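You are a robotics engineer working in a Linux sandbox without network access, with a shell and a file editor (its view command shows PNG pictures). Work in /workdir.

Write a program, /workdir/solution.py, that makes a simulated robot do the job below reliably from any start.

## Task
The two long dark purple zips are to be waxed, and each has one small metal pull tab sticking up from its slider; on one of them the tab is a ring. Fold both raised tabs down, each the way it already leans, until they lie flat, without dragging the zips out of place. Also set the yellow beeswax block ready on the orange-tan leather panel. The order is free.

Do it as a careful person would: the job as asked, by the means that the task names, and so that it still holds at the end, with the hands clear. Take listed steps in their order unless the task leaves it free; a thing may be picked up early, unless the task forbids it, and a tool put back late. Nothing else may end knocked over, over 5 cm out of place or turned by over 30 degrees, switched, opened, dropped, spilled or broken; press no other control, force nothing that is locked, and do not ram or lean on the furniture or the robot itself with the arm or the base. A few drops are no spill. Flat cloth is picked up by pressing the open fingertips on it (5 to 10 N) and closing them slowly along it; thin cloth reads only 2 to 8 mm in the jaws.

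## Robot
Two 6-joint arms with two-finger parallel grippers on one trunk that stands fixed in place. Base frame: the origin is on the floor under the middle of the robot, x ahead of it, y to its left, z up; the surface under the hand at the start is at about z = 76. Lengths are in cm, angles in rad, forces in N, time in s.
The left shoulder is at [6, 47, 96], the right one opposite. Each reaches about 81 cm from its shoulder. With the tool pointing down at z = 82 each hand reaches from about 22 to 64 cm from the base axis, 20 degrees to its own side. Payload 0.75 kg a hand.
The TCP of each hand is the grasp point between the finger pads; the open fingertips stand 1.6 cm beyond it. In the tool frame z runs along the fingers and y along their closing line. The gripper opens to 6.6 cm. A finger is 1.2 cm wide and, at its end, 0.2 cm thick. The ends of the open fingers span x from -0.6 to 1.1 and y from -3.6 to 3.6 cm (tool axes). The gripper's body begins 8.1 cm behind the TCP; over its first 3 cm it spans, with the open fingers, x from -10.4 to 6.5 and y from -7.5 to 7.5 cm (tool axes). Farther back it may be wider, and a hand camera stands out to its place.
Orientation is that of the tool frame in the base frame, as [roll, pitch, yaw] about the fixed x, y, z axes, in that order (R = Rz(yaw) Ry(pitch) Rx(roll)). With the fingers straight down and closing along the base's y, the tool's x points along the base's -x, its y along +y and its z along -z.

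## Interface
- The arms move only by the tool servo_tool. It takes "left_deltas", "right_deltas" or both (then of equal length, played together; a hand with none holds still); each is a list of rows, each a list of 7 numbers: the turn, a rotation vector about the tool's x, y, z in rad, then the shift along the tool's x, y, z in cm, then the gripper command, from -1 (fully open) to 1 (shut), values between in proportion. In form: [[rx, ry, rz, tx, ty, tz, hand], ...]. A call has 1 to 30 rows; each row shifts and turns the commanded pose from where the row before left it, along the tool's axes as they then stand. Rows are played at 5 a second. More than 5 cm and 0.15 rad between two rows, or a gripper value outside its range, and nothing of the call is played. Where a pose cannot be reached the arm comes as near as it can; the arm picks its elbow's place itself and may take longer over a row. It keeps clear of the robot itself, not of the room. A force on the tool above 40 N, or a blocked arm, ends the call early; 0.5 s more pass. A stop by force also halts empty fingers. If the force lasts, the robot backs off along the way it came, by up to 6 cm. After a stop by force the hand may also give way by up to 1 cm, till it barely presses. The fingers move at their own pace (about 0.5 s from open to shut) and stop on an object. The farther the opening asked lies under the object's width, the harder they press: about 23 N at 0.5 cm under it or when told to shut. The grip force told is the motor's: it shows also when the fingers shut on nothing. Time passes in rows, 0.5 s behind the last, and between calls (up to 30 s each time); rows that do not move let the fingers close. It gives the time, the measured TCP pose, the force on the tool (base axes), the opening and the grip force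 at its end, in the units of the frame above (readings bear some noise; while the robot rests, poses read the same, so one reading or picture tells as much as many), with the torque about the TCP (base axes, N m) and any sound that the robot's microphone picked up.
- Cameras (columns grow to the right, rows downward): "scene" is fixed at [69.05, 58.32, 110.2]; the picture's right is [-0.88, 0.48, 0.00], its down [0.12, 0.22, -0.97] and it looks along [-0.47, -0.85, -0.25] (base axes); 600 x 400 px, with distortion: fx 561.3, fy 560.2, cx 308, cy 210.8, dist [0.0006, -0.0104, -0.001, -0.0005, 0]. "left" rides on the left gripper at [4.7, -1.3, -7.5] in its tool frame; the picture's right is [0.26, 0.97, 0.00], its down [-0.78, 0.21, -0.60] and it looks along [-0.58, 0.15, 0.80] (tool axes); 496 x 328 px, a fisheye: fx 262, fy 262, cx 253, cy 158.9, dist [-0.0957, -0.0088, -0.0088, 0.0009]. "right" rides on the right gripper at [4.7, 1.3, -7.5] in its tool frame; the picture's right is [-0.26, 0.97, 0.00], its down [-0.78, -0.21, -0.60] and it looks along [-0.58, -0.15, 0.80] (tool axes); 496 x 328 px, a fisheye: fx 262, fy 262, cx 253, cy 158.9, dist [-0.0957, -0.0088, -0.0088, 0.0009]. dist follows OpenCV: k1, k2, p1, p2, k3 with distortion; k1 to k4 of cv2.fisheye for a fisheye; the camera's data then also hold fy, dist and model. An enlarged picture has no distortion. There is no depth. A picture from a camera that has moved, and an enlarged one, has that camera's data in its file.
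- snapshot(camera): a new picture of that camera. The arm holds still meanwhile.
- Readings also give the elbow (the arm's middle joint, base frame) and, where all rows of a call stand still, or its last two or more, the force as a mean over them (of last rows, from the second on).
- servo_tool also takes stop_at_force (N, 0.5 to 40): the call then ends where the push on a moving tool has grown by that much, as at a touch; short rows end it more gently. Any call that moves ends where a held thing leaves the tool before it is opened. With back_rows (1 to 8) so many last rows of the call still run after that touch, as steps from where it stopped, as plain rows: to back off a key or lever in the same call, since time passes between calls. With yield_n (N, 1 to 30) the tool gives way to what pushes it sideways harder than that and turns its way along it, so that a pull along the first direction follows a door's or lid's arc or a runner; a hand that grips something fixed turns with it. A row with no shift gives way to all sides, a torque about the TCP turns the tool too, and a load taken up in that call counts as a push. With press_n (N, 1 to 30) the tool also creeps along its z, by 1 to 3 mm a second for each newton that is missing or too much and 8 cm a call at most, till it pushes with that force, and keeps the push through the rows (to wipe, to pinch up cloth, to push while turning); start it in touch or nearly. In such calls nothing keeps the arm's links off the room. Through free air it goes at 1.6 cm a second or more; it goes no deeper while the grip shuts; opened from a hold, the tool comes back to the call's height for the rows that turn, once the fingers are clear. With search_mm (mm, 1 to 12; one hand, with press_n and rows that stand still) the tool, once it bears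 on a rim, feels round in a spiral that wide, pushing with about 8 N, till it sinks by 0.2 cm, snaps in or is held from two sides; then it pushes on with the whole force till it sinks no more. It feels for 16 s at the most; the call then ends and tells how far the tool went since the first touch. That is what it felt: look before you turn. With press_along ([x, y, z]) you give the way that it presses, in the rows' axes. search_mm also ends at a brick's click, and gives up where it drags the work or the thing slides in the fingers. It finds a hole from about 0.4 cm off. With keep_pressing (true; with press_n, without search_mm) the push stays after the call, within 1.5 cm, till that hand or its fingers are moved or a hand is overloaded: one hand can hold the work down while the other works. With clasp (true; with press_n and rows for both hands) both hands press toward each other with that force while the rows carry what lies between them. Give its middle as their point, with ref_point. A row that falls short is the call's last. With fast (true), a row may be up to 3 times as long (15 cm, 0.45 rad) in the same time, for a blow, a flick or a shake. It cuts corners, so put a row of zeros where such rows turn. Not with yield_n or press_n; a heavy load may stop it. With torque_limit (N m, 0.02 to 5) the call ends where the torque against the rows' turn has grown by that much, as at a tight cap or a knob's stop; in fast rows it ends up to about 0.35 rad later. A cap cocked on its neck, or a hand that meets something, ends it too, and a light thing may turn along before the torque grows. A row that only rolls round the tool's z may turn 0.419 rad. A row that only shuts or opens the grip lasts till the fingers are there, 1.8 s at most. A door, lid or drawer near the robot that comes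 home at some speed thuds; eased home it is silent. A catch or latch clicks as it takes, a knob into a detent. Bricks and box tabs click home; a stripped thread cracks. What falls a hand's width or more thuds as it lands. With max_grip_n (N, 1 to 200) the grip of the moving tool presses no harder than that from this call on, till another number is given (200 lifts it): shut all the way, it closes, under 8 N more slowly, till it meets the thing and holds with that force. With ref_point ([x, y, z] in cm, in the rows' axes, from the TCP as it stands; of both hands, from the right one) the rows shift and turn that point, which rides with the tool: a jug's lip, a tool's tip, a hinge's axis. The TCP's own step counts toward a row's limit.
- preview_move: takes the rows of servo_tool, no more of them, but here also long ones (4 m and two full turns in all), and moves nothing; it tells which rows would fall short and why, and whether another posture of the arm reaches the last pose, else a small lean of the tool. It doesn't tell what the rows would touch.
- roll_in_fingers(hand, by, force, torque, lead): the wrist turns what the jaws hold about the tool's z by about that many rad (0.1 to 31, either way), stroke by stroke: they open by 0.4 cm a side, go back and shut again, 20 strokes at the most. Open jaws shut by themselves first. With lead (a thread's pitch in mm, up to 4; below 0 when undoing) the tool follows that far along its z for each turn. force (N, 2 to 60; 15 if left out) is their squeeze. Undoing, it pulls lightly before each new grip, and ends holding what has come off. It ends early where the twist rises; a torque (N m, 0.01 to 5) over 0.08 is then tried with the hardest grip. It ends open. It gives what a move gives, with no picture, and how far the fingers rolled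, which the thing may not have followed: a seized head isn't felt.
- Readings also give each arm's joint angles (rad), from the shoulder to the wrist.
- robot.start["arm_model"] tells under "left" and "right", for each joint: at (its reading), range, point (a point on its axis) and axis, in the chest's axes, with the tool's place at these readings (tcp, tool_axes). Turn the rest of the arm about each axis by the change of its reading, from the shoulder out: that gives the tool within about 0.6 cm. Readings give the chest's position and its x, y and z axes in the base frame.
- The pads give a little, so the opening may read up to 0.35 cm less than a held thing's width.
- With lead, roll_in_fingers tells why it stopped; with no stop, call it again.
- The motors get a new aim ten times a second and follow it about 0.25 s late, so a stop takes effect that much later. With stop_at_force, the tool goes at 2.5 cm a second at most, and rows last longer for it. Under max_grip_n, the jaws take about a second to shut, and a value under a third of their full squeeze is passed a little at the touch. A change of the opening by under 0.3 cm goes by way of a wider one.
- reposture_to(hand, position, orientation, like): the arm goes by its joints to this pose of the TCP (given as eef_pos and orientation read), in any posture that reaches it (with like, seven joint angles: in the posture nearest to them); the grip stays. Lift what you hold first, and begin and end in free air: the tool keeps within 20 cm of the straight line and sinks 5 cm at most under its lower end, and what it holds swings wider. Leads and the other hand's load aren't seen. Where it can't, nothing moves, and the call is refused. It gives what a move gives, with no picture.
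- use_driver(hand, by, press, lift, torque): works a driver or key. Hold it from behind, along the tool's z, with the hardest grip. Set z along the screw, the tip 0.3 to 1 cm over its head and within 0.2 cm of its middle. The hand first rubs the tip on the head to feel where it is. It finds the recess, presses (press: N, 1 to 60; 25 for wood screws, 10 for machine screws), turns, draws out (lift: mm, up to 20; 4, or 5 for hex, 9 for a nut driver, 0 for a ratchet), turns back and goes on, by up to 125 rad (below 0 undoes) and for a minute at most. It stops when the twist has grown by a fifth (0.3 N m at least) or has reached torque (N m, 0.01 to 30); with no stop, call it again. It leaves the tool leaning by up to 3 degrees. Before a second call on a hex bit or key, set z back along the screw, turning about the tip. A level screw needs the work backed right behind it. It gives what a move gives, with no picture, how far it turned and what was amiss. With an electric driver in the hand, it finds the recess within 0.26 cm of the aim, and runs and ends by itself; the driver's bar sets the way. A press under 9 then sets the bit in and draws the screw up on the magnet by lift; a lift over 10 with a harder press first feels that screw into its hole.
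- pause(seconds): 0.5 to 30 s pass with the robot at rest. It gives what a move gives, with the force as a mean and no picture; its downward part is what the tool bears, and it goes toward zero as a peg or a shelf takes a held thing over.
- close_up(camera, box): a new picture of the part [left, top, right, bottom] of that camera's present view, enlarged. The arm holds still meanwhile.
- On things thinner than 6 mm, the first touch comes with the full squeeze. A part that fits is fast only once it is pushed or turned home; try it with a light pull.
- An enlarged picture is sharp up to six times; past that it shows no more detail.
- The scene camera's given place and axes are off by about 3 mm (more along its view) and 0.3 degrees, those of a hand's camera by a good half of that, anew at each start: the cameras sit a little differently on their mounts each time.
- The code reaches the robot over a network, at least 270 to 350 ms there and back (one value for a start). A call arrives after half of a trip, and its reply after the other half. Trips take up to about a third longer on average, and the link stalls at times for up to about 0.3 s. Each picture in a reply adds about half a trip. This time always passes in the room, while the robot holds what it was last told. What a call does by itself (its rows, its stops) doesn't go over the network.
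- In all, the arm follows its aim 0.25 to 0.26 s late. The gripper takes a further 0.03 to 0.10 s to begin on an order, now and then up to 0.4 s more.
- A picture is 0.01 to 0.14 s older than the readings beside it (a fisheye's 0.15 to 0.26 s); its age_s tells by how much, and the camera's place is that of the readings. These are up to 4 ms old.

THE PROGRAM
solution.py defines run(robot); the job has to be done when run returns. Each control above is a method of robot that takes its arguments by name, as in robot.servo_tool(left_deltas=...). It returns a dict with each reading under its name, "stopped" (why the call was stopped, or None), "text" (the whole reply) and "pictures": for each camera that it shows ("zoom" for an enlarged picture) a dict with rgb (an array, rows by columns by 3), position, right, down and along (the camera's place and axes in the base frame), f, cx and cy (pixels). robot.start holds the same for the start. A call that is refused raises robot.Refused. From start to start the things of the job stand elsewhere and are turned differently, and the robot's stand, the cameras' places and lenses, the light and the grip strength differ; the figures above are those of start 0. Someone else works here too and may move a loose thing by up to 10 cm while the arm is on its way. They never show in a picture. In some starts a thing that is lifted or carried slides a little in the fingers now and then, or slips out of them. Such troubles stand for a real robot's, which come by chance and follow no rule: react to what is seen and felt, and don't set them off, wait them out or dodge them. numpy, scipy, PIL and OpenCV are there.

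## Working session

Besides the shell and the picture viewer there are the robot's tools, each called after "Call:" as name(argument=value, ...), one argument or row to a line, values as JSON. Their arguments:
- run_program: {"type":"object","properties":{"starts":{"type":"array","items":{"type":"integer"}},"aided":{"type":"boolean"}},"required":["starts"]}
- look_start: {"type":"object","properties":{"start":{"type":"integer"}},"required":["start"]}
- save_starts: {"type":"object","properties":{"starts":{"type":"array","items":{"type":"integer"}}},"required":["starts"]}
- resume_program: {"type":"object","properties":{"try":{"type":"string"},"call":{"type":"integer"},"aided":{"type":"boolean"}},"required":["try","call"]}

Start 0 reads:
t: 0.0
left_eef_pos: [28.44, 5.65, 105.87]
left_orientation: [3.131, -0.009, 3.142]
left_force: [0.1, 0.5, -0.1]
left_torque: [0.06, 0.02, 0.03]
left_opening: 6.6
left_finger_force: 0.0
left_joint angles: [1.073, 0.422, 0.0, 0.983, 0.003, 1.751, 1.072]
left_elbow: [14.49, 31.4, 120.9]
right_eef_pos: [35.88, -21.5, 103.17]
right_orientation: [-3.135, -0.005, -3.14]
right_force: [-0.4, 0.7, -0.5]
right_torque: [0.01, 0.02, -0.04]
right_opening: 6.6
right_finger_force: 0.1
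right_joint angles: [0.709, 0.12, 0.0, 1.513, -0.002, 1.517, 0.705]
right_elbow: [13.19, -40.79, 125.08]
chest position: [-0.0, -0.02, 96.0]
chest axes: [[1.0, 0.0, 0.0], [0.0, 1.0, 0.0], [0.0, 0.0, 1.0]]
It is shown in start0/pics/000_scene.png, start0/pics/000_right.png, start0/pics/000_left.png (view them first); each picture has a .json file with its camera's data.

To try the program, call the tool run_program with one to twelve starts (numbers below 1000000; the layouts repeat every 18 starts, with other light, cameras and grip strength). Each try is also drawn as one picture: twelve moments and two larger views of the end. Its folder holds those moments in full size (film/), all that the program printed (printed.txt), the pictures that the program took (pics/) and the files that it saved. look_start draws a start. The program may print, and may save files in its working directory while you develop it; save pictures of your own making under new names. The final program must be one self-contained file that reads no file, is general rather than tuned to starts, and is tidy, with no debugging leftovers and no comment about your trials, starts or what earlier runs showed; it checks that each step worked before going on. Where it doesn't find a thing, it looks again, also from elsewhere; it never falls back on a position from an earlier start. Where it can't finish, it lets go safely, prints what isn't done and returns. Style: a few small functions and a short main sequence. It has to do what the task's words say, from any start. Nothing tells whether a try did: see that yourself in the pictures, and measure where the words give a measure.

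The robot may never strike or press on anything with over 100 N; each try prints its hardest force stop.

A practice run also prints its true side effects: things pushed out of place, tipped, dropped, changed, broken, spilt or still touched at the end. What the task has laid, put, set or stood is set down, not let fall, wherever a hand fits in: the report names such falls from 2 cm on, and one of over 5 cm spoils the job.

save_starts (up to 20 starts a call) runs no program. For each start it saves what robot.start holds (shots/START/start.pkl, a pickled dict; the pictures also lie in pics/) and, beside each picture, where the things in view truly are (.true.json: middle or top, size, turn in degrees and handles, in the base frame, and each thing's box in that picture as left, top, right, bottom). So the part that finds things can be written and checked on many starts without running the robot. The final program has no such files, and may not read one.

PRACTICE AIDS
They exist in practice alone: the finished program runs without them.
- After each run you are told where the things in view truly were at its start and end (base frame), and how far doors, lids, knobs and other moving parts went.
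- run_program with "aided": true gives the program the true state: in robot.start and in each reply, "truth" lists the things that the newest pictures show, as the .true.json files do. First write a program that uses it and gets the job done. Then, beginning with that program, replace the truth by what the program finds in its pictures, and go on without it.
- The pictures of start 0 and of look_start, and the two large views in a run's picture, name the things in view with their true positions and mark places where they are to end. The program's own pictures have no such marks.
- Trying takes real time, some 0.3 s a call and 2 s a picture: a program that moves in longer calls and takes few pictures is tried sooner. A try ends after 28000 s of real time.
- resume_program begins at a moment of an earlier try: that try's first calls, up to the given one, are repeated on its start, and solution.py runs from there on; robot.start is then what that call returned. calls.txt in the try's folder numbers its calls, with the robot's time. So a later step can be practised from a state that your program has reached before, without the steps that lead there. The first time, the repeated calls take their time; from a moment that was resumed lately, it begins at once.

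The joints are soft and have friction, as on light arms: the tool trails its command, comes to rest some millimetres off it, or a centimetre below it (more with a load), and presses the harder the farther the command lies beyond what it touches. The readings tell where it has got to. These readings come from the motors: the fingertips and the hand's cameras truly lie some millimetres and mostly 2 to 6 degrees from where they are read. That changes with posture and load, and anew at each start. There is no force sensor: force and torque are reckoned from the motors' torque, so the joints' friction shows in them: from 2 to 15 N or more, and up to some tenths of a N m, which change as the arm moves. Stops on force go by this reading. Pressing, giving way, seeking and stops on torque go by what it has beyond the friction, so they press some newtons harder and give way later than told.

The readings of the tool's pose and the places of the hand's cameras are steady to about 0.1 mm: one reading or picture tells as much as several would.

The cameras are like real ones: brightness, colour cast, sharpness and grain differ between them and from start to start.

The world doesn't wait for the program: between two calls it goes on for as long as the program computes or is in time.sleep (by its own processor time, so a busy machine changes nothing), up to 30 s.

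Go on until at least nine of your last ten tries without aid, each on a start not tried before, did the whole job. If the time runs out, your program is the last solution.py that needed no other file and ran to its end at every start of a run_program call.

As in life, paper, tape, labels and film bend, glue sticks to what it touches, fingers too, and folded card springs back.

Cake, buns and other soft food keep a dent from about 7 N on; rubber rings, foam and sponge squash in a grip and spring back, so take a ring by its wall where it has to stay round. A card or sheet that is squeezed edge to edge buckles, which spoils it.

```bash
cd /workdir; ls -laR . | head -50; cat start0/pics/*.json; nproc; python3 -V
```

```text
.:
total 16
drwxr-xr-x  4 agent agent 4096 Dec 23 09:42 .
drwxr-xr-x 22 root  root  4096 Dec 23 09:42 ..
drwxr-xr-x  2 agent agent 4096 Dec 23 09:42 pics
drwxr-xr-x  3 agent agent 4096 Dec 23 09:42 start0

./pics:
total 8
drwxr-xr-x 2 agent agent 4096 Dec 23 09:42 .
drwxr-xr-x 4 agent agent 4096 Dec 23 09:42 ..

./start0:
total 12
drwxr-xr-x 3 agent agent 4096 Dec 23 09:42 .
drwxr-xr-x 4 agent agent 4096 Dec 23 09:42 ..
drwxr-xr-x 2 agent agent 4096 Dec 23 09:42 pics

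./start0/pics:
total 848
drwxr-xr-x 2 agent agent   4096 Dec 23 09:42 .
drwxr-xr-x 3 agent agent   4096 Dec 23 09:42 ..
-rw-r--r-- 1 agent agent    272 Jan  1  1970 000_left.json
-rw-r--r-- 1 agent agent 277172 Jan  1  1970 000_left.png
-rw-r--r-- 1 agent agent    273 Jan  1  1970 000_right.json
-rw-r--r-- 1 agent agent 219093 Jan  1  1970 000_right.png
-rw-r--r-- 1 agent agent    273 Jan  1  1970 000_scene.json
-rw-r--r-- 1 agent agent 345584 Jan  1  1970 000_scene.png
{"position": [23.79, 4.3, 113.42], "right": [-0.2564, 0.9665, 0.0125], "down": [0.7807, 0.1996, 0.5922], "along": [0.5698, 0.1616, -0.8057], "f": 262.0, "cx": 253.0, "cy": 158.9, "fy": 262.0, "dist": [-0.0957, -0.0088, -0.0088, 0.0009], "model": "fisheye", "age_s": 0.218}{"position": [31.3, -20.28, 110.82], "right": [0.2539, 0.9671, -0.0091], "down": [0.7791, -0.199, 0.5945], "along": [0.5731, -0.158, -0.804], "f": 262.0, "cx": 253.0, "cy": 158.9, "fy": 262.0, "dist": [-0.0957, -0.0088, -0.0088, 0.0009], "model": "fisheye", "age_s": 0.172}{"position": [69.05, 58.32, 110.2], "right": [-0.8766, 0.4811, 0.0], "down": [0.1209, 0.2203, -0.9679], "along": [-0.4657, -0.8485, -0.2513], "f": 561.3, "cx": 308.0, "cy": 210.8, "fy": 560.2, "dist": [0.0006, -0.0104, -0.001, -0.0005, 0], "model": "radial", "age_s": 0.02}2
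Python 3.13.15
```

View /workdir/start0/pics/000_scene.png

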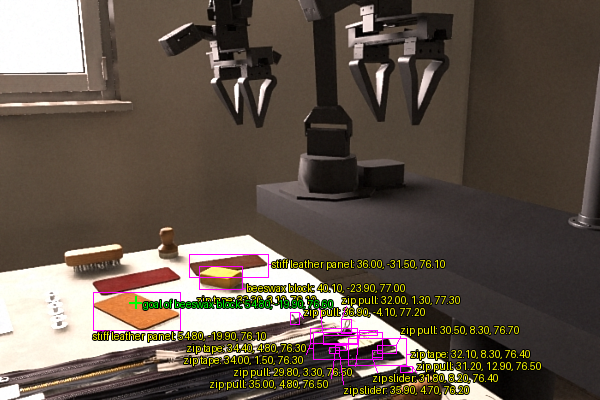

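View /workdir/start0/pics/000_right.png

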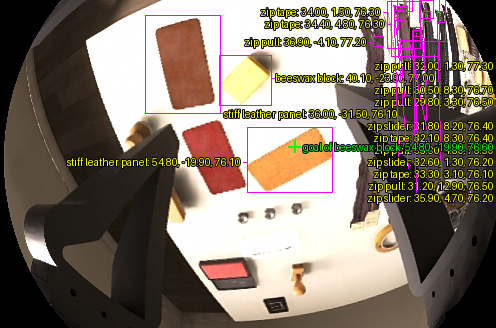

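View /workdir/start0/pics/000_left.png

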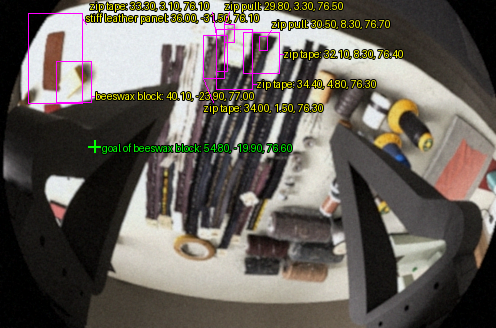

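Call:
save_starts(
  starts=[0,1,2,3,4,5,6,7,8,9,10,11,12,13,14,15,16,17],
)

```text
shots/0: start.pkl, pics/000_scene.true.json, pics/000_right.true.json, pics/000_left.true.json
shots/1: start.pkl, pics/000_scene.true.json, pics/000_right.true.json, pics/000_left.true.json
shots/2: start.pkl, pics/000_scene.true.json, pics/000_right.true.json, pics/000_left.true.json
shots/3: start.pkl, pics/000_scene.true.json, pics/000_right.true.json, pics/000_left.true.json
shots/4: start.pkl, pics/000_scene.true.json, pics/000_right.true.json, pics/000_left.true.json
shots/5: start.pkl, pics/000_scene.true.json, pics/000_right.true.json, pics/000_left.true.json
shots/6: start.pkl, pics/000_scene.true.json, pics/000_right.true.json, pics/000_left.true.json
shots/7: start.pkl, pics/000_scene.true.json, pics/000_right.true.json, pics/000_left.true.json
shots/8: start.pkl, pics/000_scene.true.json, pics/000_right.true.json, pics/000_left.true.json
shots/9: start.pkl, pics/000_scene.true.json, pics/000_right.true.json, pics/000_left.true.json
shots/10: start.pkl, pics/000_scene.true.json, pics/000_right.true.json, pics/000_left.true.json
shots/11: start.pkl, pics/000_scene.true.json, pics/000_right.true.json, pics/000_left.true.json
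shots/12: start.pkl, pics/000_scene.true.json, pics/000_right.true.json, pics/000_left.true.json
shots/13: start.pkl, pics/000_scene.true.json, pics/000_right.true.json, pics/000_left.true.json
shots/14: start.pkl, pics/000_scene.true.json, pics/000_right.true.json, pics/000_left.true.json
shots/15: start.pkl, pics/000_scene.true.json, pics/000_right.true.json, pics/000_left.true.json
shots/16: start.pkl, pics/000_scene.true.json, pics/000_right.true.json, pics/000_left.true.json
shots/17: start.pkl, pics/000_scene.true.json, pics/000_right.true.json, pics/000_left.true.json
```

```bash
cd /workdir; ls -R shots/0; for f in shots/0/pics/*.true.json; do echo $f; cat $f; echo; done; python3 -c "
import pickle
s=pickle.load(open('shots/0/start.pkl','rb'))
for k,v in s.items():
    if k=='pictures':
        for c,p in v.items(): print(c,{a:(b if a!='rgb' else b.shape) for a,b in p.items()})
    else: print(k,v)
"; pip list 2>/dev/null
```

```text
shots/0:
pics
start.pkl

shots/0/pics:
000_left.json
000_left.png
000_left.true.json
000_right.json
000_right.png
000_right.true.json
000_scene.json
000_scene.png
000_scene.true.json
shots/0/pics/000_left.true.json
{"time_s": 0.0, "things": [{"name": "zip pull", "centre": [36.9, -4.1, 77.2], "moves": "turns", "axis": [-0.01, -1.0, 0.0], "pivot": [36.4, -4.1, 76.5], "now": 60.0, "shut_open": [0.0, 165.0]}, {"name": "zip pull", "centre": [32.0, 1.3, 77.3], "moves": "turns", "axis": [0.07, 1.0, 0.03], "pivot": [32.4, 1.3, 76.5], "now": 60.0, "shut_open": [0.0, 165.0]}, {"name": "beeswax block", "centre": [40.1, -23.9, 77.0], "size": [6.0, 4.0, 2.0], "yaw": -55.0, "tilt": 0, "foot_top_z": [76.0, 78.0], "box": [56, 61, 91, 102]}, {"name": "stiff leather panel", "centre": [54.8, -19.9, 76.1], "size": [6.6, 13.0, 0.3], "yaw": -159.0, "tilt":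 0, "foot_top_z": [76.0, 76.3]}, {"name": "stiff leather panel", "centre": [36.0, -31.5, 76.1], "size": [6.6, 13.0, 0.3], "yaw": -94.0, "tilt": 0, "foot_top_z": [76.0, 76.3], "box": [28, 13, 82, 103]}, {"name": "zip pull", "centre": [30.5, 8.3, 76.7], "moves": "turns", "axis": [0.05, 1.0, -0.04], "pivot": [31.6, 8.2, 76.7], "now": -0.0, "shut_open": [0.0, 165.0], "box": [259, 36, 267, 50]}, {"name": "zip pull", "centre": [29.8, 3.3, 76.5], "moves": "turns", "axis": [0.05, 1.0, 0.0], "pivot": [31.1, 3.3, 76.5], "now": -0.0, "shut_open": [0.0, 165.0], "box": [224, 24, 234, 42]}, {"name": "zip slider", "centre": [31.8, 8.2, 76.4], "handles": [[31.8, 8.2, 76.6]], "moves": "slides", "axis": [1.0, -0.05, -0.03], "now": 0.0, "shut_open": [0.0, 31.7]}, {"name": "zip tape", "centre": [32.1, 8.3, 76.4], "moves": "turns", "axis": [-0.09, -1.0, 0.04], "pivot": [35.1, 8.0, 76.2], "now": 0.9, "shut_open": [0.0, 100.0], "box": [243, 32, 279, 73]}, {"name": "zip pull", "centre": [35.0, 4.8, 76.5], "moves": "turns", "axis": [0.11, 0.99, 0.01], "pivot": [35.7, 4.7, 76.5], "now": -0.0, "shut_open": [0.0, 165.0]}, {"name": "zip tape", "centre": [34.4, 4.8, 76.3], "moves": "turns", "axis": [-0.13, -0.99, -0.01], "pivot": [38.2, 4.4, 76.1], "now": 0.4, "shut_open": [0.0, 100.0], "box": [216, 29, 252, 89]}, {"name": "zip slider", "centre": [32.6, 1.3, 76.2], "handles": [[32.6, 1.3, 76.4]], "moves": "slides", "axis": [1.0, -0.07, 0.0], "now": -0.0, "shut_open": [0.0, 36.4]}, {"name": "zip tape", "centre": [33.3, 3.1, 76.1], "moves": "turns", "axis": [-0.07, -1.0, 0.0], "pivot": [36.1, 3.0, 76.1], "now": -0.0, "shut_open": [0.0, 100.0], "box": [216, 35, 227, 71]}, {"name": "zip pull", "centre": [31.2, 12.9, 76.5], "moves": "turns", "axis": [0.04, 1.0, 0.0], "pivot": [31.8, 12.8, 76.5], "now": -0.0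, "shut_open": [0.0, 165.0]}, {"name": "zip tape", "centre": [34.0, 1.5, 76.3], "moves": "turns", "axis": [-0.04, -1.0, -0.03], "pivot": [37.1, 1.1, 76.1], "now": -0.0, "shut_open": [0.0, 100.0], "box": [203, 35, 224, 78]}, {"name": "zip slider", "centre": [35.9, 4.7, 76.2], "handles": [[35.9, 4.7, 76.4]], "moves": "slides", "axis": [0.99, -0.11, -0.02], "now": 0.0, "shut_open": [0.0, 38.2]}]}
shots/0/pics/000_right.true.json
{"time_s": 0.0, "things": [{"name": "zip pull", "centre": [36.9, -4.1, 77.2], "moves": "turns", "axis": [-0.01, -1.0, 0.0], "pivot": [36.4, -4.1, 76.5], "now": 60.0, "shut_open": [0.0, 165.0], "box": [373, 36, 383, 46]}, {"name": "zip pull", "centre": [32.0, 1.3, 77.3], "moves": "turns", "axis": [0.07, 1.0, 0.03], "pivot": [32.4, 1.3, 76.5], "now": 60.0, "shut_open": [0.0, 165.0], "box": [394, 6, 407, 17]}, {"name": "beeswax block", "centre": [40.1, -23.9, 77.0], "size": [6.0, 4.0, 2.0], "yaw": -55.0, "tilt": 0, "foot_top_z": [76.0, 78.0], "box": [219, 55, 271, 105]}, {"name": "stiff leather panel", "centre": [54.8, -19.9, 76.1], "size": [6.6, 13.0, 0.3], "yaw": -159.0, "tilt": 0, "foot_top_z": [76.0, 76.3], "box": [247, 127, 332, 192]}, {"name": "stiff leather panel", "centre": [36.0, -31.5, 76.1], "size": [6.6, 13.0, 0.3], "yaw": -94.0, "tilt": 0, "foot_top_z": [76.0, 76.3], "box": [145, 15, 220, 113]}, {"name": "zip pull", "centre": [30.5, 8.3, 76.7], "moves": "turns", "axis": [0.05, 1.0, -0.04], "pivot": [31.6, 8.2, 76.7], "now": -0.0, "shut_open": [0.0, 165.0], "box": [419, 0, 433, 18]}, {"name": "zip pull", "centre": [29.8, 3.3, 76.5], "moves": "turns", "axis": [0.05, 1.0, 0.0], "pivot": [31.1, 3.3, 76.5], "now": -0.0, "shut_open": [0.0, 165.0], "box": [397, -8, 412, 11]}, {"name": "zip slider", "centre": [31.8, 8.2, 76.4], "handles": [[31.8,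 8.2, 76.6]], "moves": "slides", "axis": [1.0, -0.05, -0.03], "now": 0.0, "shut_open": [0.0, 31.7], "box": [423, 11, 430, 21]}, {"name": "zip tape", "centre": [32.1, 8.3, 76.4], "moves": "turns", "axis": [-0.09, -1.0, 0.04], "pivot": [35.1, 8.0, 76.2], "now": 0.9, "shut_open": [0.0, 100.0], "box": [409, -7, 445, 41]}, {"name": "zip pull", "centre": [35.0, 4.8, 76.5], "moves": "turns", "axis": [0.11, 0.99, 0.01], "pivot": [35.7, 4.7, 76.5], "now": -0.0, "shut_open": [0.0, 165.0], "box": [413, 27, 421, 36]}, {"name": "zip tape", "centre": [34.4, 4.8, 76.3], "moves": "turns", "axis": [-0.13, -0.99, -0.01], "pivot": [38.2, 4.4, 76.1], "now": 0.4, "shut_open": [0.0, 100.0], "box": [391, -10, 439, 56]}, {"name": "zip slider", "centre": [32.6, 1.3, 76.2], "handles": [[32.6, 1.3, 76.4]], "moves": "slides", "axis": [1.0, -0.07, 0.0], "now": -0.0, "shut_open": [0.0, 36.4], "box": [394, 10, 403, 20]}, {"name": "zip tape", "centre": [33.3, 3.1, 76.1], "moves": "turns", "axis": [-0.07, -1.0, 0.0], "pivot": [36.1, 3.0, 76.1], "now": -0.0, "shut_open": [0.0, 100.0], "box": [397, 1, 420, 40]}, {"name": "zip pull", "centre": [31.2, 12.9, 76.5], "moves": "turns", "axis": [0.04, 1.0, 0.0], "pivot": [31.8, 12.8, 76.5], "now": -0.0, "shut_open": [0.0, 165.0], "box": [437, 11, 445, 22]}, {"name": "zip tape", "centre": [34.0, 1.5, 76.3], "moves": "turns", "axis": [-0.04, -1.0, -0.03], "pivot": [37.1, 1.1, 76.1], "now": -0.0, "shut_open": [0.0, 100.0], "box": [387, 1, 420, 48]}, {"name": "zip slider", "centre": [35.9, 4.7, 76.2], "handles": [[35.9, 4.7, 76.4]], "moves": "slides", "axis": [0.99, -0.11, -0.02], "now": 0.0, "shut_open": [0.0, 38.2], "box": [412, 30, 420, 40]}]}
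shots/0/pics/000_scene.true.json
{"time_s": 0.0, "things": [{"name": "zip pull", "centre": [36.9, -4.1, 77.2], "moves": "turns", "axis": [-0.01, -1.0, 0.0], "pivot": [36.4, -4.1, 76.5], "now": 60.0, "shut_open": [0.0, 165.0], "box": [290, 312, 299, 324]}, {"name": "zip pull", "centre": [32.0, 1.3, 77.3], "moves": "turns", "axis": [0.07, 1.0, 0.03], "pivot": [32.4, 1.3, 76.5], "now": 60.0, "shut_open": [0.0, 165.0], "box": [341, 319, 351, 333]}, {"name": "beeswax block", "centre": [40.1, -23.9, 77.0], "size": [6.0, 4.0, 2.0], "yaw": -55.0, "tilt": 0, "foot_top_z": [76.0, 78.0], "box": [199, 266, 242, 289]}, {"name": "stiff leather panel", "centre": [54.8, -19.9, 76.1], "size": [6.6, 13.0, 0.3], "yaw": -159.0, "tilt": 0, "foot_top_z": [76.0, 76.3], "box": [93, 292, 180, 330]}, {"name": "stiff leather panel", "centre": [36.0, -31.5, 76.1], "size": [6.6, 13.0, 0.3], "yaw": -94.0, "tilt": 0, "foot_top_z": [76.0, 76.3], "box": [189, 254, 268, 277]}, {"name": "zip pull", "centre": [30.5, 8.3, 76.7], "moves": "turns", "axis": [0.05, 1.0, -0.04], "pivot": [31.6, 8.2, 76.7], "now": -0.0, "shut_open": [0.0, 165.0], "box": [377, 345, 396, 353]}, {"name": "zip pull", "centre": [29.8, 3.3, 76.5], "moves": "turns", "axis": [0.05, 1.0, 0.0], "pivot": [31.1, 3.3, 76.5], "now": -0.0, "shut_open": [0.0, 165.0], "box": [359, 330, 377, 335]}, {"name": "zip slider", "centre": [31.8, 8.2, 76.4], "handles": [[31.8, 8.2, 76.6]], "moves": "slides", "axis": [1.0, -0.05, -0.03], "now": 0.0, "shut_open": [0.0, 31.7], "box": [372, 350, 382, 357]}, {"name": "zip tape", "centre": [32.1, 8.3, 76.4], "moves": "turns", "axis": [-0.09, -1.0, 0.04], "pivot": [35.1, 8.0, 76.2], "now": 0.9, "shut_open": [0.0, 100.0], "box": [348, 338, 406, 365]}, {"name": "zip pull", "centre": [35.0, 4.8, 76.5], "moves": "turns",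 "axis": [0.11, 0.99, 0.01], "pivot": [35.7, 4.7, 76.5], "now": -0.0, "shut_open": [0.0, 165.0], "box": [335, 345, 346, 350]}, {"name": "zip tape", "centre": [34.4, 4.8, 76.3], "moves": "turns", "axis": [-0.13, -0.99, -0.01], "pivot": [38.2, 4.4, 76.1], "now": 0.4, "shut_open": [0.0, 100.0], "box": [313, 332, 382, 359]}, {"name": "zip slider", "centre": [32.6, 1.3, 76.2], "handles": [[32.6, 1.3, 76.4]], "moves": "slides", "axis": [1.0, -0.07, 0.0], "now": -0.0, "shut_open": [0.0, 36.4]}, {"name": "zip tape", "centre": [33.3, 3.1, 76.1], "moves": "turns", "axis": [-0.07, -1.0, 0.0], "pivot": [36.1, 3.0, 76.1], "now": -0.0, "shut_open": [0.0, 100.0], "box": [323, 335, 358, 344]}, {"name": "zip pull", "centre": [31.2, 12.9, 76.5], "moves": "turns", "axis": [0.04, 1.0, 0.0], "pivot": [31.8, 12.8, 76.5], "now": -0.0, "shut_open": [0.0, 165.0], "box": [400, 366, 412, 372]}, {"name": "zip tape", "centre": [34.0, 1.5, 76.3], "moves": "turns", "axis": [-0.04, -1.0, -0.03], "pivot": [37.1, 1.1, 76.1], "now": -0.0, "shut_open": [0.0, 100.0], "box": [310, 328, 357, 343]}, {"name": "zip slider", "centre": [35.9, 4.7, 76.2], "handles": [[35.9, 4.7, 76.4]], "moves": "slides", "axis": [0.99, -0.11, -0.02], "now": 0.0, "shut_open": [0.0, 38.2], "box": [329, 347, 339, 353]}]}
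stopped None
text t: 0.0
left_eef_pos: [28.44, 5.65, 105.87]
left_orientation: [3.131, -0.009, 3.142]
left_force: [0.1, 0.5, -0.1]
left_torque: [0.06, 0.02, 0.03]
left_opening: 6.6
left_finger_force: 0.0
left_joint angles: [1.073, 0.422, 0.0, 0.983, 0.003, 1.751, 1.072]
left_elbow: [14.49, 31.4, 120.9]
right_eef_pos: [35.88, -21.5, 103.17]
right_orientation: [-3.135, -0.005, -3.14]
right_force: [-0.4, 0.7, -0.5]
right_torque: [0.01, 0.02, -0.04]
right_opening: 6.6
right_finger_force: 0.1
right_joint angles: [0.709, 0.12, 0.0, 1.513, -0.002, 1.517, 0.705]
right_elbow: [13.19, -40.79, 125.08]
chest position: [-0.0, -0.02, 96.0]
chest axes: [[1.0, 0.0, 0.0], [0.0, 1.0, 0.0], [0.0, 0.0, 1.0]]
t 0.0
left_eef_pos [28.44, 5.65, 105.87]
left_orientation [3.131, -0.009, 3.142]
left_force [0.1, 0.5, -0.1]
left_torque [0.06, 0.02, 0.03]
left_opening 6.6
left_finger_force 0.0
left_joint angles [1.073, 0.422, 0.0, 0.983, 0.003, 1.751, 1.072]
left_elbow [14.49, 31.4, 120.9]
right_eef_pos [35.88, -21.5, 103.17]
right_orientation [-3.135, -0.005, -3.14]
right_force [-0.4, 0.7, -0.5]
right_torque [0.01, 0.02, -0.04]
right_opening 6.6
right_finger_force 0.1
right_joint angles [0.709, 0.12, 0.0, 1.513, -0.002, 1.517, 0.705]
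right_elbow [13.19, -40.79, 125.08]
chest position [-0.0, -0.02, 96.0]
chest axes [[1.0, 0.0, 0.0], [0.0, 1.0, 0.0], [0.0, 0.0, 1.0]]
scene {'position': array([ 69.05,  58.32, 110.2 ]), 'right': array([-0.8766,  0.4811,  0.    ]), 'down': array([ 0.1209,  0.2203, -0.9679]), 'along': array([-0.4657, -0.8485, -0.2513]), 'f': 561.3, 'cx': 308.0, 'cy': 210.8, 'fy': 560.2, 'dist': array([ 0.0006, -0.0104, -0.001 , -0.0005,  0.    ]), 'model': 'radial', 'age_s': 0.02, 'rgb': (400, 600, 3)}
right {'position': array([ 31.3 , -20.28, 110.82]), 'right': array([ 0.2539,  0.9671, -0.0091]), 'down': array([ 0.7791, -0.199 ,  0.5945]), 'along': array([ 0.5731, -0.158 , -0.804 ]), 'f': 262.0, 'cx': 253.0, 'cy': 158.9, 'fy': 262.0, 'dist': array([-0.0957, -0.0088, -0.0088,  0.0009]), 'model': 'fisheye', 'age_s': 0.172, 'rgb': (328, 496, 3)}
left {'position': array([ 23.79,   4.3 , 113.42]), 'right': array([-0.2564,  0.9665,  0.0125]), 'down': array([0.7807, 0.1996, 0.5922]), 'along': array([ 0.5698,  0.1616, -0.8057]), 'f': 262.0, 'cx': 253.0, 'cy': 158.9, 'fy': 262.0, 'dist': array([-0.0957, -0.0088, -0.0088,  0.0009]), 'model': 'fisheye', 'age_s': 0.218, 'rgb': (328, 496, 3)}
arm_model {'left': {'at': [1.0725, 0.42254, 0.0, 0.98314, 0.00297, 1.74987, 1.0725], 'range': [[-3.05433, 3.05433], [-1.81514, 1.22173], [0.0, 0.0], [0.03491, 3.10669], [-3.05433, 3.05433], [-1.8326, 2.19911], [-3.05433, 3.05433]], 'point': [[6.0, 47.0, -4.8], [6.0, 47.0, 0.0], [6.0, 47.0, 0.0], [14.47, 31.42, 24.92], [23.9, 14.09, 28.21], [28.61, 5.43, 29.85], [28.52, 5.54, 19.38]], 'axis': [[0.0, 0.0, -1.0], [0.8784, 0.4779, 0.0], [0.0, 0.0, 0.0], [0.8784, 0.4779, 0.0], [-0.4714, 0.8665, -0.1644], [0.8787, 0.4774, -0.0029], [0.0092, -0.0108, 0.9999]], 'slides': [False, False, False, False, False, False, False],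 'tcp': [28.44, 5.64, 9.88], 'tool_axes': [[-1.0, -0.0003, 0.0084], [-0.0002, 0.9999, 0.0108], [-0.0084, 0.0108, -0.9999]]}, 'right': {'at': [0.70773, 0.12078, 0.0, 1.5139, -0.00244, 1.51599, 0.70564], 'range': [[-3.05433, 3.05433], [-1.81514, 1.22173], [0.0, 0.0], [0.03491, 3.10669], [-3.05433, 3.05433], [-1.8326, 2.19911], [-3.05433, 3.05433]], 'point': [[6.0, -47.0, -4.81], [6.0, -47.0, 0.0], [6.0, -47.0, 0.0], [13.24, -40.81, 29.06], [28.4, -27.83, 27.79], [35.99, -21.34, 27.15], [35.93, -21.42, 16.67]], 'axis': [[0.0, 0.0, 1.0], [-0.6501, 0.7598, 0.0], [0.0, 0.0, 0.0], [-0.6501, 0.7598, 0.0], [0.7583, 0.6488, -0.0639], [-0.6503, 0.7597, -0.0025], [-0.0053, -0.0078, -1.0]], 'slides': [False, False, False, False, False, False, False], 'tcp': [35.89, -21.5, 7.17], 'tool_axes': [[-1.0, -0.0015, 0.0045], [-0.0016, 1.0, -0.0078], [-0.0045, -0.0078, -1.0]]}}
```

```bash
cd /workdir; mkdir -p dev; cat > dev/sheet.py <<'E'
import pickle, numpy as np, cv2, sys
def load(s): return pickle.load(open(f'/workdir/shots/{s}/start.pkl','rb'))
if __name__=='__main__':
  for k in range(0,18,3):
    rows=[]
    for s in range(k,k+3):
        p=load(s)['pictures']
        ims=[cv2.copyMakeBorder(p[c]['rgb'],0,400-p[c]['rgb'].shape[0],0,0,0) for c in ('scene','right','left')]
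        r=np.ascontiguousarray(np.hstack(ims)); cv2.putText(r,str(s),(10,30),0,1,(0,255,0),2)
        rows.append(r)
    cv2.imwrite(f'/workdir/dev/sheet{k}.png',np.vstack(rows)[...,::-1])
E
python3 dev/sheet.py
python3 - <<'E'
import json,pickle
for s in range(18):
    st=pickle.load(open(f'shots/{s}/start.pkl','rb'))
    print('==',s,st['left_eef_pos'],st['right_eef_pos'],st['chest position'],st['pictures']['scene']['position'],st['pictures']['scene']['f'])
    T=json.load(open(f'shots/{s}/pics/000_scene.true.json'))['things']
    for t in T:
        if t['name']=='zip pull' and t['now']>10: print('  pull',t['centre'],t['pivot'],t['axis'],t['now'],t['shut_open'])
        if t['name'] in('beeswax block','stiff leather panel'): print('  ',t['name'],t['centre'],t['size'],t['yaw'])
    print('  ',sorted(set(t['name'] for t in T)))
E
```

```text
== 0 [28.44, 5.65, 105.87] [35.88, -21.5, 103.17] [-0.0, -0.02, 96.0] [ 69.05  58.32 110.2 ] 561.3
  pull [36.9, -4.1, 77.2] [36.4, -4.1, 76.5] [-0.01, -1.0, 0.0] 60.0 [0.0, 165.0]
  pull [32.0, 1.3, 77.3] [32.4, 1.3, 76.5] [0.07, 1.0, 0.03] 60.0 [0.0, 165.0]
   beeswax block [40.1, -23.9, 77.0] [6.0, 4.0, 2.0] -55.0
   stiff leather panel [54.8, -19.9, 76.1] [6.6, 13.0, 0.3] -159.0
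   stiff leather panel [36.0, -31.5, 76.1] [6.6, 13.0, 0.3] -94.0
   ['beeswax block', 'stiff leather panel', 'zip pull', 'zip slider', 'zip tape']
== 1 [37.87, 17.78, 99.87] [34.16, -9.31, 99.8] [0.01, 0.01, 96.01] [110.16 -12.52 112.68] 561.3
  pull [58.5, 6.4, 77.2] [58.2, 6.7, 76.5] [-0.72, -0.7, 0.0] 60.0 [0.0, 165.0]
  pull [58.9, 13.7, 77.3] [59.2, 13.4, 76.5] [0.76, 0.65, 0.03] 60.0 [0.0, 165.0]
   beeswax block [46.6, 3.3, 77.0] [6.0, 4.0, 2.0] -42.0
   stiff leather panel [55.8, -8.8, 76.1] [6.6, 13.0, 0.3] -36.0
   stiff leather panel [38.5, -12.4, 76.1] [6.6, 13.0, 0.3] -139.0
   stiff leather panel [49.9, -23.7, 76.1] [6.6, 13.0, 0.3] -130.0
   ['beeswax block', 'felt dauber', 'stiff leather panel', 'zip pull', 'zip slider', 'zip tape']
== 2 [32.05, 15.15, 106.06] [34.19, -9.13, 98.71] [-0.0, -0.01, 96.0] [112.08  -8.65 105.58] 561.3
  pull [58.5, 6.4, 77.2] [58.2, 6.7, 76.5] [-0.72, -0.7, 0.0] 60.0 [0.0, 165.0]
  pull [58.9, 13.7, 77.3] [59.2, 13.4, 76.5] [0.76, 0.65, 0.03] 60.0 [0.0, 165.0]
   beeswax block [43.4, 0.6, 77.0] [6.0, 4.0, 2.0] 106.0
   stiff leather panel [54.4, -8.4, 76.1] [6.6, 13.0, 0.3] -60.0
   stiff leather panel [38.5, -12.4, 76.1] [6.6, 13.0, 0.3] -139.0
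   stiff leather panel [49.9, -23.7, 76.1] [6.6, 13.0, 0.3] -130.0
   ['beeswax block', 'empty bobbin', 'felt dauber', 'nail brush', 'stiff leather panel', 'zip pull', 'zip slider', 'zip tape']
== 3 [34.02, 9.8, 99.01] [44.97, -28.06, 95.34] [-0.0, -0.01, 96.01] [ 86.53  41.12 106.95] 561.3
  pull [36.9, -4.1, 77.2] [36.4, -4.1, 76.5] [-0.01, -1.0, 0.0] 60.0 [0.0, 165.0]
  pull [32.0, 1.3, 77.3] [32.4, 1.3, 76.5] [0.07, 1.0, 0.03] 60.0 [0.0, 165.0]
   beeswax block [31.2, -20.6, 77.0] [6.0, 4.0, 2.0] 125.0
   stiff leather panel [45.4, -21.6, 76.1] [6.6, 13.0, 0.3] 77.0
   stiff leather panel [52.0, -31.5, 76.1] [6.6, 13.0, 0.3] -85.0
   stiff leather panel [36.0, -31.5, 76.1] [6.6, 13.0, 0.3] -94.0
   ['beeswax block', 'felt dauber', 'sewing needle', 'stiff leather panel', 'zip pull', 'zip slider', 'zip tape']
== 4 [39.63, 25.85, 100.25] [33.26, -12.16, 103.74] [0.01, -0.01, 96.01] [118.24  13.17 107.33] 561.3
  pull [58.5, 6.4, 77.2] [58.2, 6.7, 76.5] [-0.72, -0.7, 0.0] 60.0 [0.0, 165.0]
  pull [58.9, 13.7, 77.3] [59.2, 13.4, 76.5] [0.76, 0.65, 0.03] 60.0 [0.0, 165.0]
   beeswax block [43.8, -1.9, 77.0] [6.0, 4.0, 2.0] -99.0
   stiff leather panel [59.5, -13.2, 76.1] [6.6, 13.0, 0.3] -166.0
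   stiff leather panel [38.5, -12.4, 76.1] [6.6, 13.0, 0.3] -139.0
   stiff leather panel [49.9, -23.7, 76.1] [6.6, 13.0, 0.3] -130.0
   ['beeswax block', 'felt dauber', 'stiff leather panel', 'zip pull', 'zip slider', 'zip tape']
== 5 [34.34, 8.5, 97.89] [42.93, -30.84, 102.31] [0.0, 0.0, 96.01] [ 95.67 -51.5  113.17] 538.4
  pull [36.9, -4.1, 77.2] [36.4, -4.1, 76.5] [-0.01, -1.0, 0.0] 60.0 [0.0, 165.0]
  pull [32.0, 1.3, 77.3] [32.4, 1.3, 76.5] [0.07, 1.0, 0.03] 60.0 [0.0, 165.0]
   beeswax block [36.7, -17.4, 77.0] [6.0, 4.0, 2.0] -36.0
   stiff leather panel [52.8, -16.6, 76.1] [6.6, 13.0, 0.3] 152.0
   ['beeswax block', 'stiff leather panel', 'zip pull', 'zip slider', 'zip tape']
== 6 [38.21, 16.97, 98.25] [39.46, -13.75, 96.08] [-0.0, 0.0, 96.01] [ 87.76 -51.57 111.27] 561.3
  pull [58.5, 6.4, 77.2] [58.2, 6.7, 76.5] [-0.72, -0.7, 0.0] 60.0 [0.0, 165.0]
  pull [58.9, 13.7, 77.3] [59.2, 13.4, 76.5] [0.76, 0.65, 0.03] 60.0 [0.0, 165.0]
   beeswax block [41.4, -2.9, 77.0] [6.0, 4.0, 2.0] 135.0
   stiff leather panel [52.0, -9.3, 76.1] [6.6, 13.0, 0.3] 119.0
   stiff leather panel [38.5, -12.4, 76.1] [6.6, 13.0, 0.3] -139.0
   stiff leather panel [49.9, -23.7, 76.1] [6.6, 13.0, 0.3] -130.0
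   ['beeswax block', 'felt dauber', 'nail brush', 'stiff leather panel', 'zip pull', 'zip slider', 'zip tape']
== 7 [38.04, 17.46, 99.51] [32.66, -13.74, 106.03] [0.01, -0.0, 96.0] [ 48.06 -71.43 101.39] 561.3
  pull [58.5, 6.4, 77.2] [58.2, 6.7, 76.5] [-0.72, -0.7, 0.0] 60.0 [0.0, 165.0]
  pull [58.9, 13.7, 77.3] [59.2, 13.4, 76.5] [0.76, 0.65, 0.03] 60.0 [0.0, 165.0]
   beeswax block [45.8, -4.3, 77.0] [6.0, 4.0, 2.0] 62.0
   stiff leather panel [55.9, -11.0, 76.1] [6.6, 13.0, 0.3] -79.0
   stiff leather panel [38.5, -12.4, 76.1] [6.6, 13.0, 0.3] -139.0
   stiff leather panel [49.9, -23.7, 76.1] [6.6, 13.0, 0.3] -130.0
   ['beeswax block', 'felt dauber', 'stiff leather panel', 'zip pull', 'zip slider', 'zip tape']
== 8 [37.51, 18.45, 95.53] [37.84, -17.78, 100.39] [-0.0, -0.01, 96.01] [108.85  -1.99 104.08] 561.3
  pull [36.9, 0.9, 77.2] [36.4, 0.9, 76.5] [-0.01, -1.0, 0.0] 60.0 [0.0, 165.0]
  pull [32.0, 6.3, 77.3] [32.4, 6.3, 76.5] [0.07, 1.0, 0.03] 60.0 [0.0, 165.0]
   beeswax block [39.4, -14.4, 77.0] [6.0, 4.0, 2.0] -148.0
   stiff leather panel [48.6, -15.1, 76.1] [6.6, 13.0, 0.3] 158.0
   ['beeswax block', 'printed needle cork', 'sewing needle', 'stiff leather panel', 'zip pull', 'zip tape']
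== 9 [39.77, 12.79, 96.41] [38.05, -17.3, 96.54] [-0.0, 0.01, 96.01] [102.85 -22.71 102.34] 561.3
  pull [36.9, 0.9, 77.2] [36.4, 0.9, 76.5] [-0.01, -1.0, 0.0] 60.0 [0.0, 165.0]
  pull [32.0, 6.3, 77.3] [32.4, 6.3, 76.5] [0.07, 1.0, 0.03] 60.0 [0.0, 165.0]
   beeswax block [38.8, -9.7, 77.0] [6.0, 4.0, 2.0] -80.0
   stiff leather panel [47.8, -11.7, 76.1] [6.6, 13.0, 0.3] -165.0
   ['beeswax block', 'open-end jacket zip', 'sewing needle', 'stiff leather panel', 'zip pull', 'zip slider', 'zip tape']
== 10 [39.96, 12.35, 96.15] [42.85, -21.3, 95.77] [0.01, 0.02, 96.0] [108.57  -0.85 111.52] 561.3
  pull [36.9, -4.1, 77.2] [36.4, -4.1, 76.5] [-0.01, -1.0, 0.0] 60.0 [0.0, 165.0]
  pull [32.0, 1.3, 77.3] [32.4, 1.3, 76.5] [0.07, 1.0, 0.03] 60.0 [0.0, 165.0]
   beeswax block [32.9, -16.9, 77.0] [6.0, 4.0, 2.0] 2.0
   stiff leather panel [50.0, -18.0, 76.1] [6.6, 13.0, 0.3] -67.0
   ['beeswax block', 'chunky zip', 'printed needle cork', 'sewing needle', 'stiff leather panel', 'zip pull', 'zip tape']
== 11 [34.03, 9.62, 101.53] [36.28, -20.81, 104.44] [-0.01, -0.01, 96.01] [102.44  31.6  111.89] 561.3
  pull [41.9, -4.1, 77.2] [41.4, -4.1, 76.5] [-0.01, -1.0, 0.0] 60.0 [0.0, 165.0]
  pull [37.0, 1.3, 77.3] [37.4, 1.3, 76.5] [0.07, 1.0, 0.03] 60.0 [0.0, 165.0]
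   beeswax block [43.3, -19.0, 77.0] [6.0, 4.0, 2.0] 16.0
   stiff leather panel [54.7, -21.0, 76.1] [6.6, 13.0, 0.3] 110.0
   ['beeswax block', 'printed needle cork', 'stiff leather panel', 'zip pull', 'zip slider', 'zip tape']
== 12 [31.6, 15.94, 104.01] [36.84, -19.83, 99.97] [0.01, 0.01, 95.99] [ 96.78 -21.34 111.16] 561.3
  pull [36.9, 0.9, 77.2] [36.4, 0.9, 76.5] [-0.01, -1.0, 0.0] 60.0 [0.0, 165.0]
  pull [32.0, 6.3, 77.3] [32.4, 6.3, 76.5] [0.07, 1.0, 0.03] 60.0 [0.0, 165.0]
   beeswax block [33.4, -13.2, 77.0] [6.0, 4.0, 2.0] -106.0
   stiff leather panel [41.9, -13.7, 76.1] [6.6, 13.0, 0.3] -172.0
   stiff leather panel [36.0, -26.5, 76.1] [6.6, 13.0, 0.3] -94.0
   ['beeswax block', 'printed needle cork', 'sewing needle', 'stiff leather panel', 'zip pull', 'zip slider', 'zip tape']
== 13 [41.71, 2.98, 94.91] [41.84, -36.57, 99.54] [0.0, 0.0, 96.0] [103.39 -10.32 117.  ] 561.3
  pull [36.9, -9.1, 77.2] [36.4, -9.1, 76.5] [-0.01, -1.0, 0.0] 60.0 [0.0, 165.0]
  pull [32.0, -3.7, 77.3] [32.4, -3.7, 76.5] [0.07, 1.0, 0.03] 60.0 [0.0, 165.0]
   beeswax block [31.6, -20.4, 77.0] [6.0, 4.0, 2.0] -164.0
   stiff leather panel [46.8, -20.4, 76.1] [6.6, 13.0, 0.3] -124.0
   ['beeswax block', 'open-end jacket zip', 'sewing needle', 'stiff leather panel', 'zip pull', 'zip tape']
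== 14 [32.9, 13.19, 104.12] [33.04, -12.84, 105.63] [-0.01, -0.0, 96.0] [114.82 -27.25 114.71] 561.3
  pull [58.5, 6.4, 77.2] [58.2, 6.7, 76.5] [-0.72, -0.7, 0.0] 60.0 [0.0, 165.0]
  pull [58.9, 13.7, 77.3] [59.2, 13.4, 76.5] [0.76, 0.65, 0.03] 60.0 [0.0, 165.0]
   beeswax block [48.5, -11.4, 77.0] [6.0, 4.0, 2.0] -36.0
   stiff leather panel [61.3, -15.8, 76.1] [6.6, 13.0, 0.3] -129.0
   stiff leather panel [38.5, -12.4, 76.1] [6.6, 13.0, 0.3] -139.0
   stiff leather panel [49.9, -23.7, 76.1] [6.6, 13.0, 0.3] -130.0
   ['beeswax block', 'felt dauber', 'nail brush', 'stiff leather panel', 'zip pull', 'zip slider', 'zip tape']
== 15 [39.7, 13.04, 96.07] [45.37, -33.26, 96.93] [0.0, 0.01, 95.99] [ 99.21 -41.47 120.36] 508.4
  pull [36.9, -4.1, 77.2] [36.4, -4.1, 76.5] [-0.01, -1.0, 0.0] 60.0 [0.0, 165.0]
  pull [32.0, 1.3, 77.3] [32.4, 1.3, 76.5] [0.07, 1.0, 0.03] 60.0 [0.0, 165.0]
   beeswax block [41.4, -14.9, 77.0] [6.0, 4.0, 2.0] -132.0
   stiff leather panel [53.4, -17.3, 76.1] [6.6, 13.0, 0.3] 113.0
   ['beeswax block', 'chunky zip', 'felt dauber', 'printed needle cork', 'sewing needle', 'stiff leather panel', 'thread end', 'zip pull', 'zip tape']
== 16 [32.5, 14.11, 101.94] [32.98, -12.79, 104.7] [0.02, 0.01, 96.0] [119.68 -18.2  104.83] 561.3
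  pull [58.5, 6.4, 77.2] [58.2, 6.7, 76.5] [-0.72, -0.7, 0.0] 60.0 [0.0, 165.0]
  pull [58.9, 13.7, 77.3] [59.2, 13.4, 76.5] [0.76, 0.65, 0.03] 60.0 [0.0, 165.0]
   beeswax block [43.2, -2.2, 77.0] [6.0, 4.0, 2.0] -80.0
   stiff leather panel [58.7, -19.5, 76.1] [6.6, 13.0, 0.3] 48.0
   stiff leather panel [38.5, -12.4, 76.1] [6.6, 13.0, 0.3] -139.0
   stiff leather panel [49.9, -23.7, 76.1] [6.6, 13.0, 0.3] -130.0
   ['beeswax block', 'felt dauber', 'nail brush', 'stiff leather panel', 'zip pull', 'zip slider', 'zip tape']
== 17 [32.99, 12.87, 101.65] [31.61, -15.97, 103.52] [-0.0, -0.0, 96.01] [ 98.67 -38.91 116.19] 535.9
  pull [41.9, -4.1, 77.2] [41.4, -4.1, 76.5] [-0.01, -1.0, 0.0] 60.0 [0.0, 165.0]
  pull [37.0, 1.3, 77.3] [37.4, 1.3, 76.5] [0.07, 1.0, 0.03] 60.0 [0.0, 165.0]
   beeswax block [35.4, -14.2, 77.0] [6.0, 4.0, 2.0] 28.0
   stiff leather panel [50.2, -15.4, 76.1] [6.6, 13.0, 0.3] -65.0
   ['beeswax block', 'printed needle cork', 'sewing needle', 'stiff leather panel', 'zip pull', 'zip slider', 'zip tape']
```

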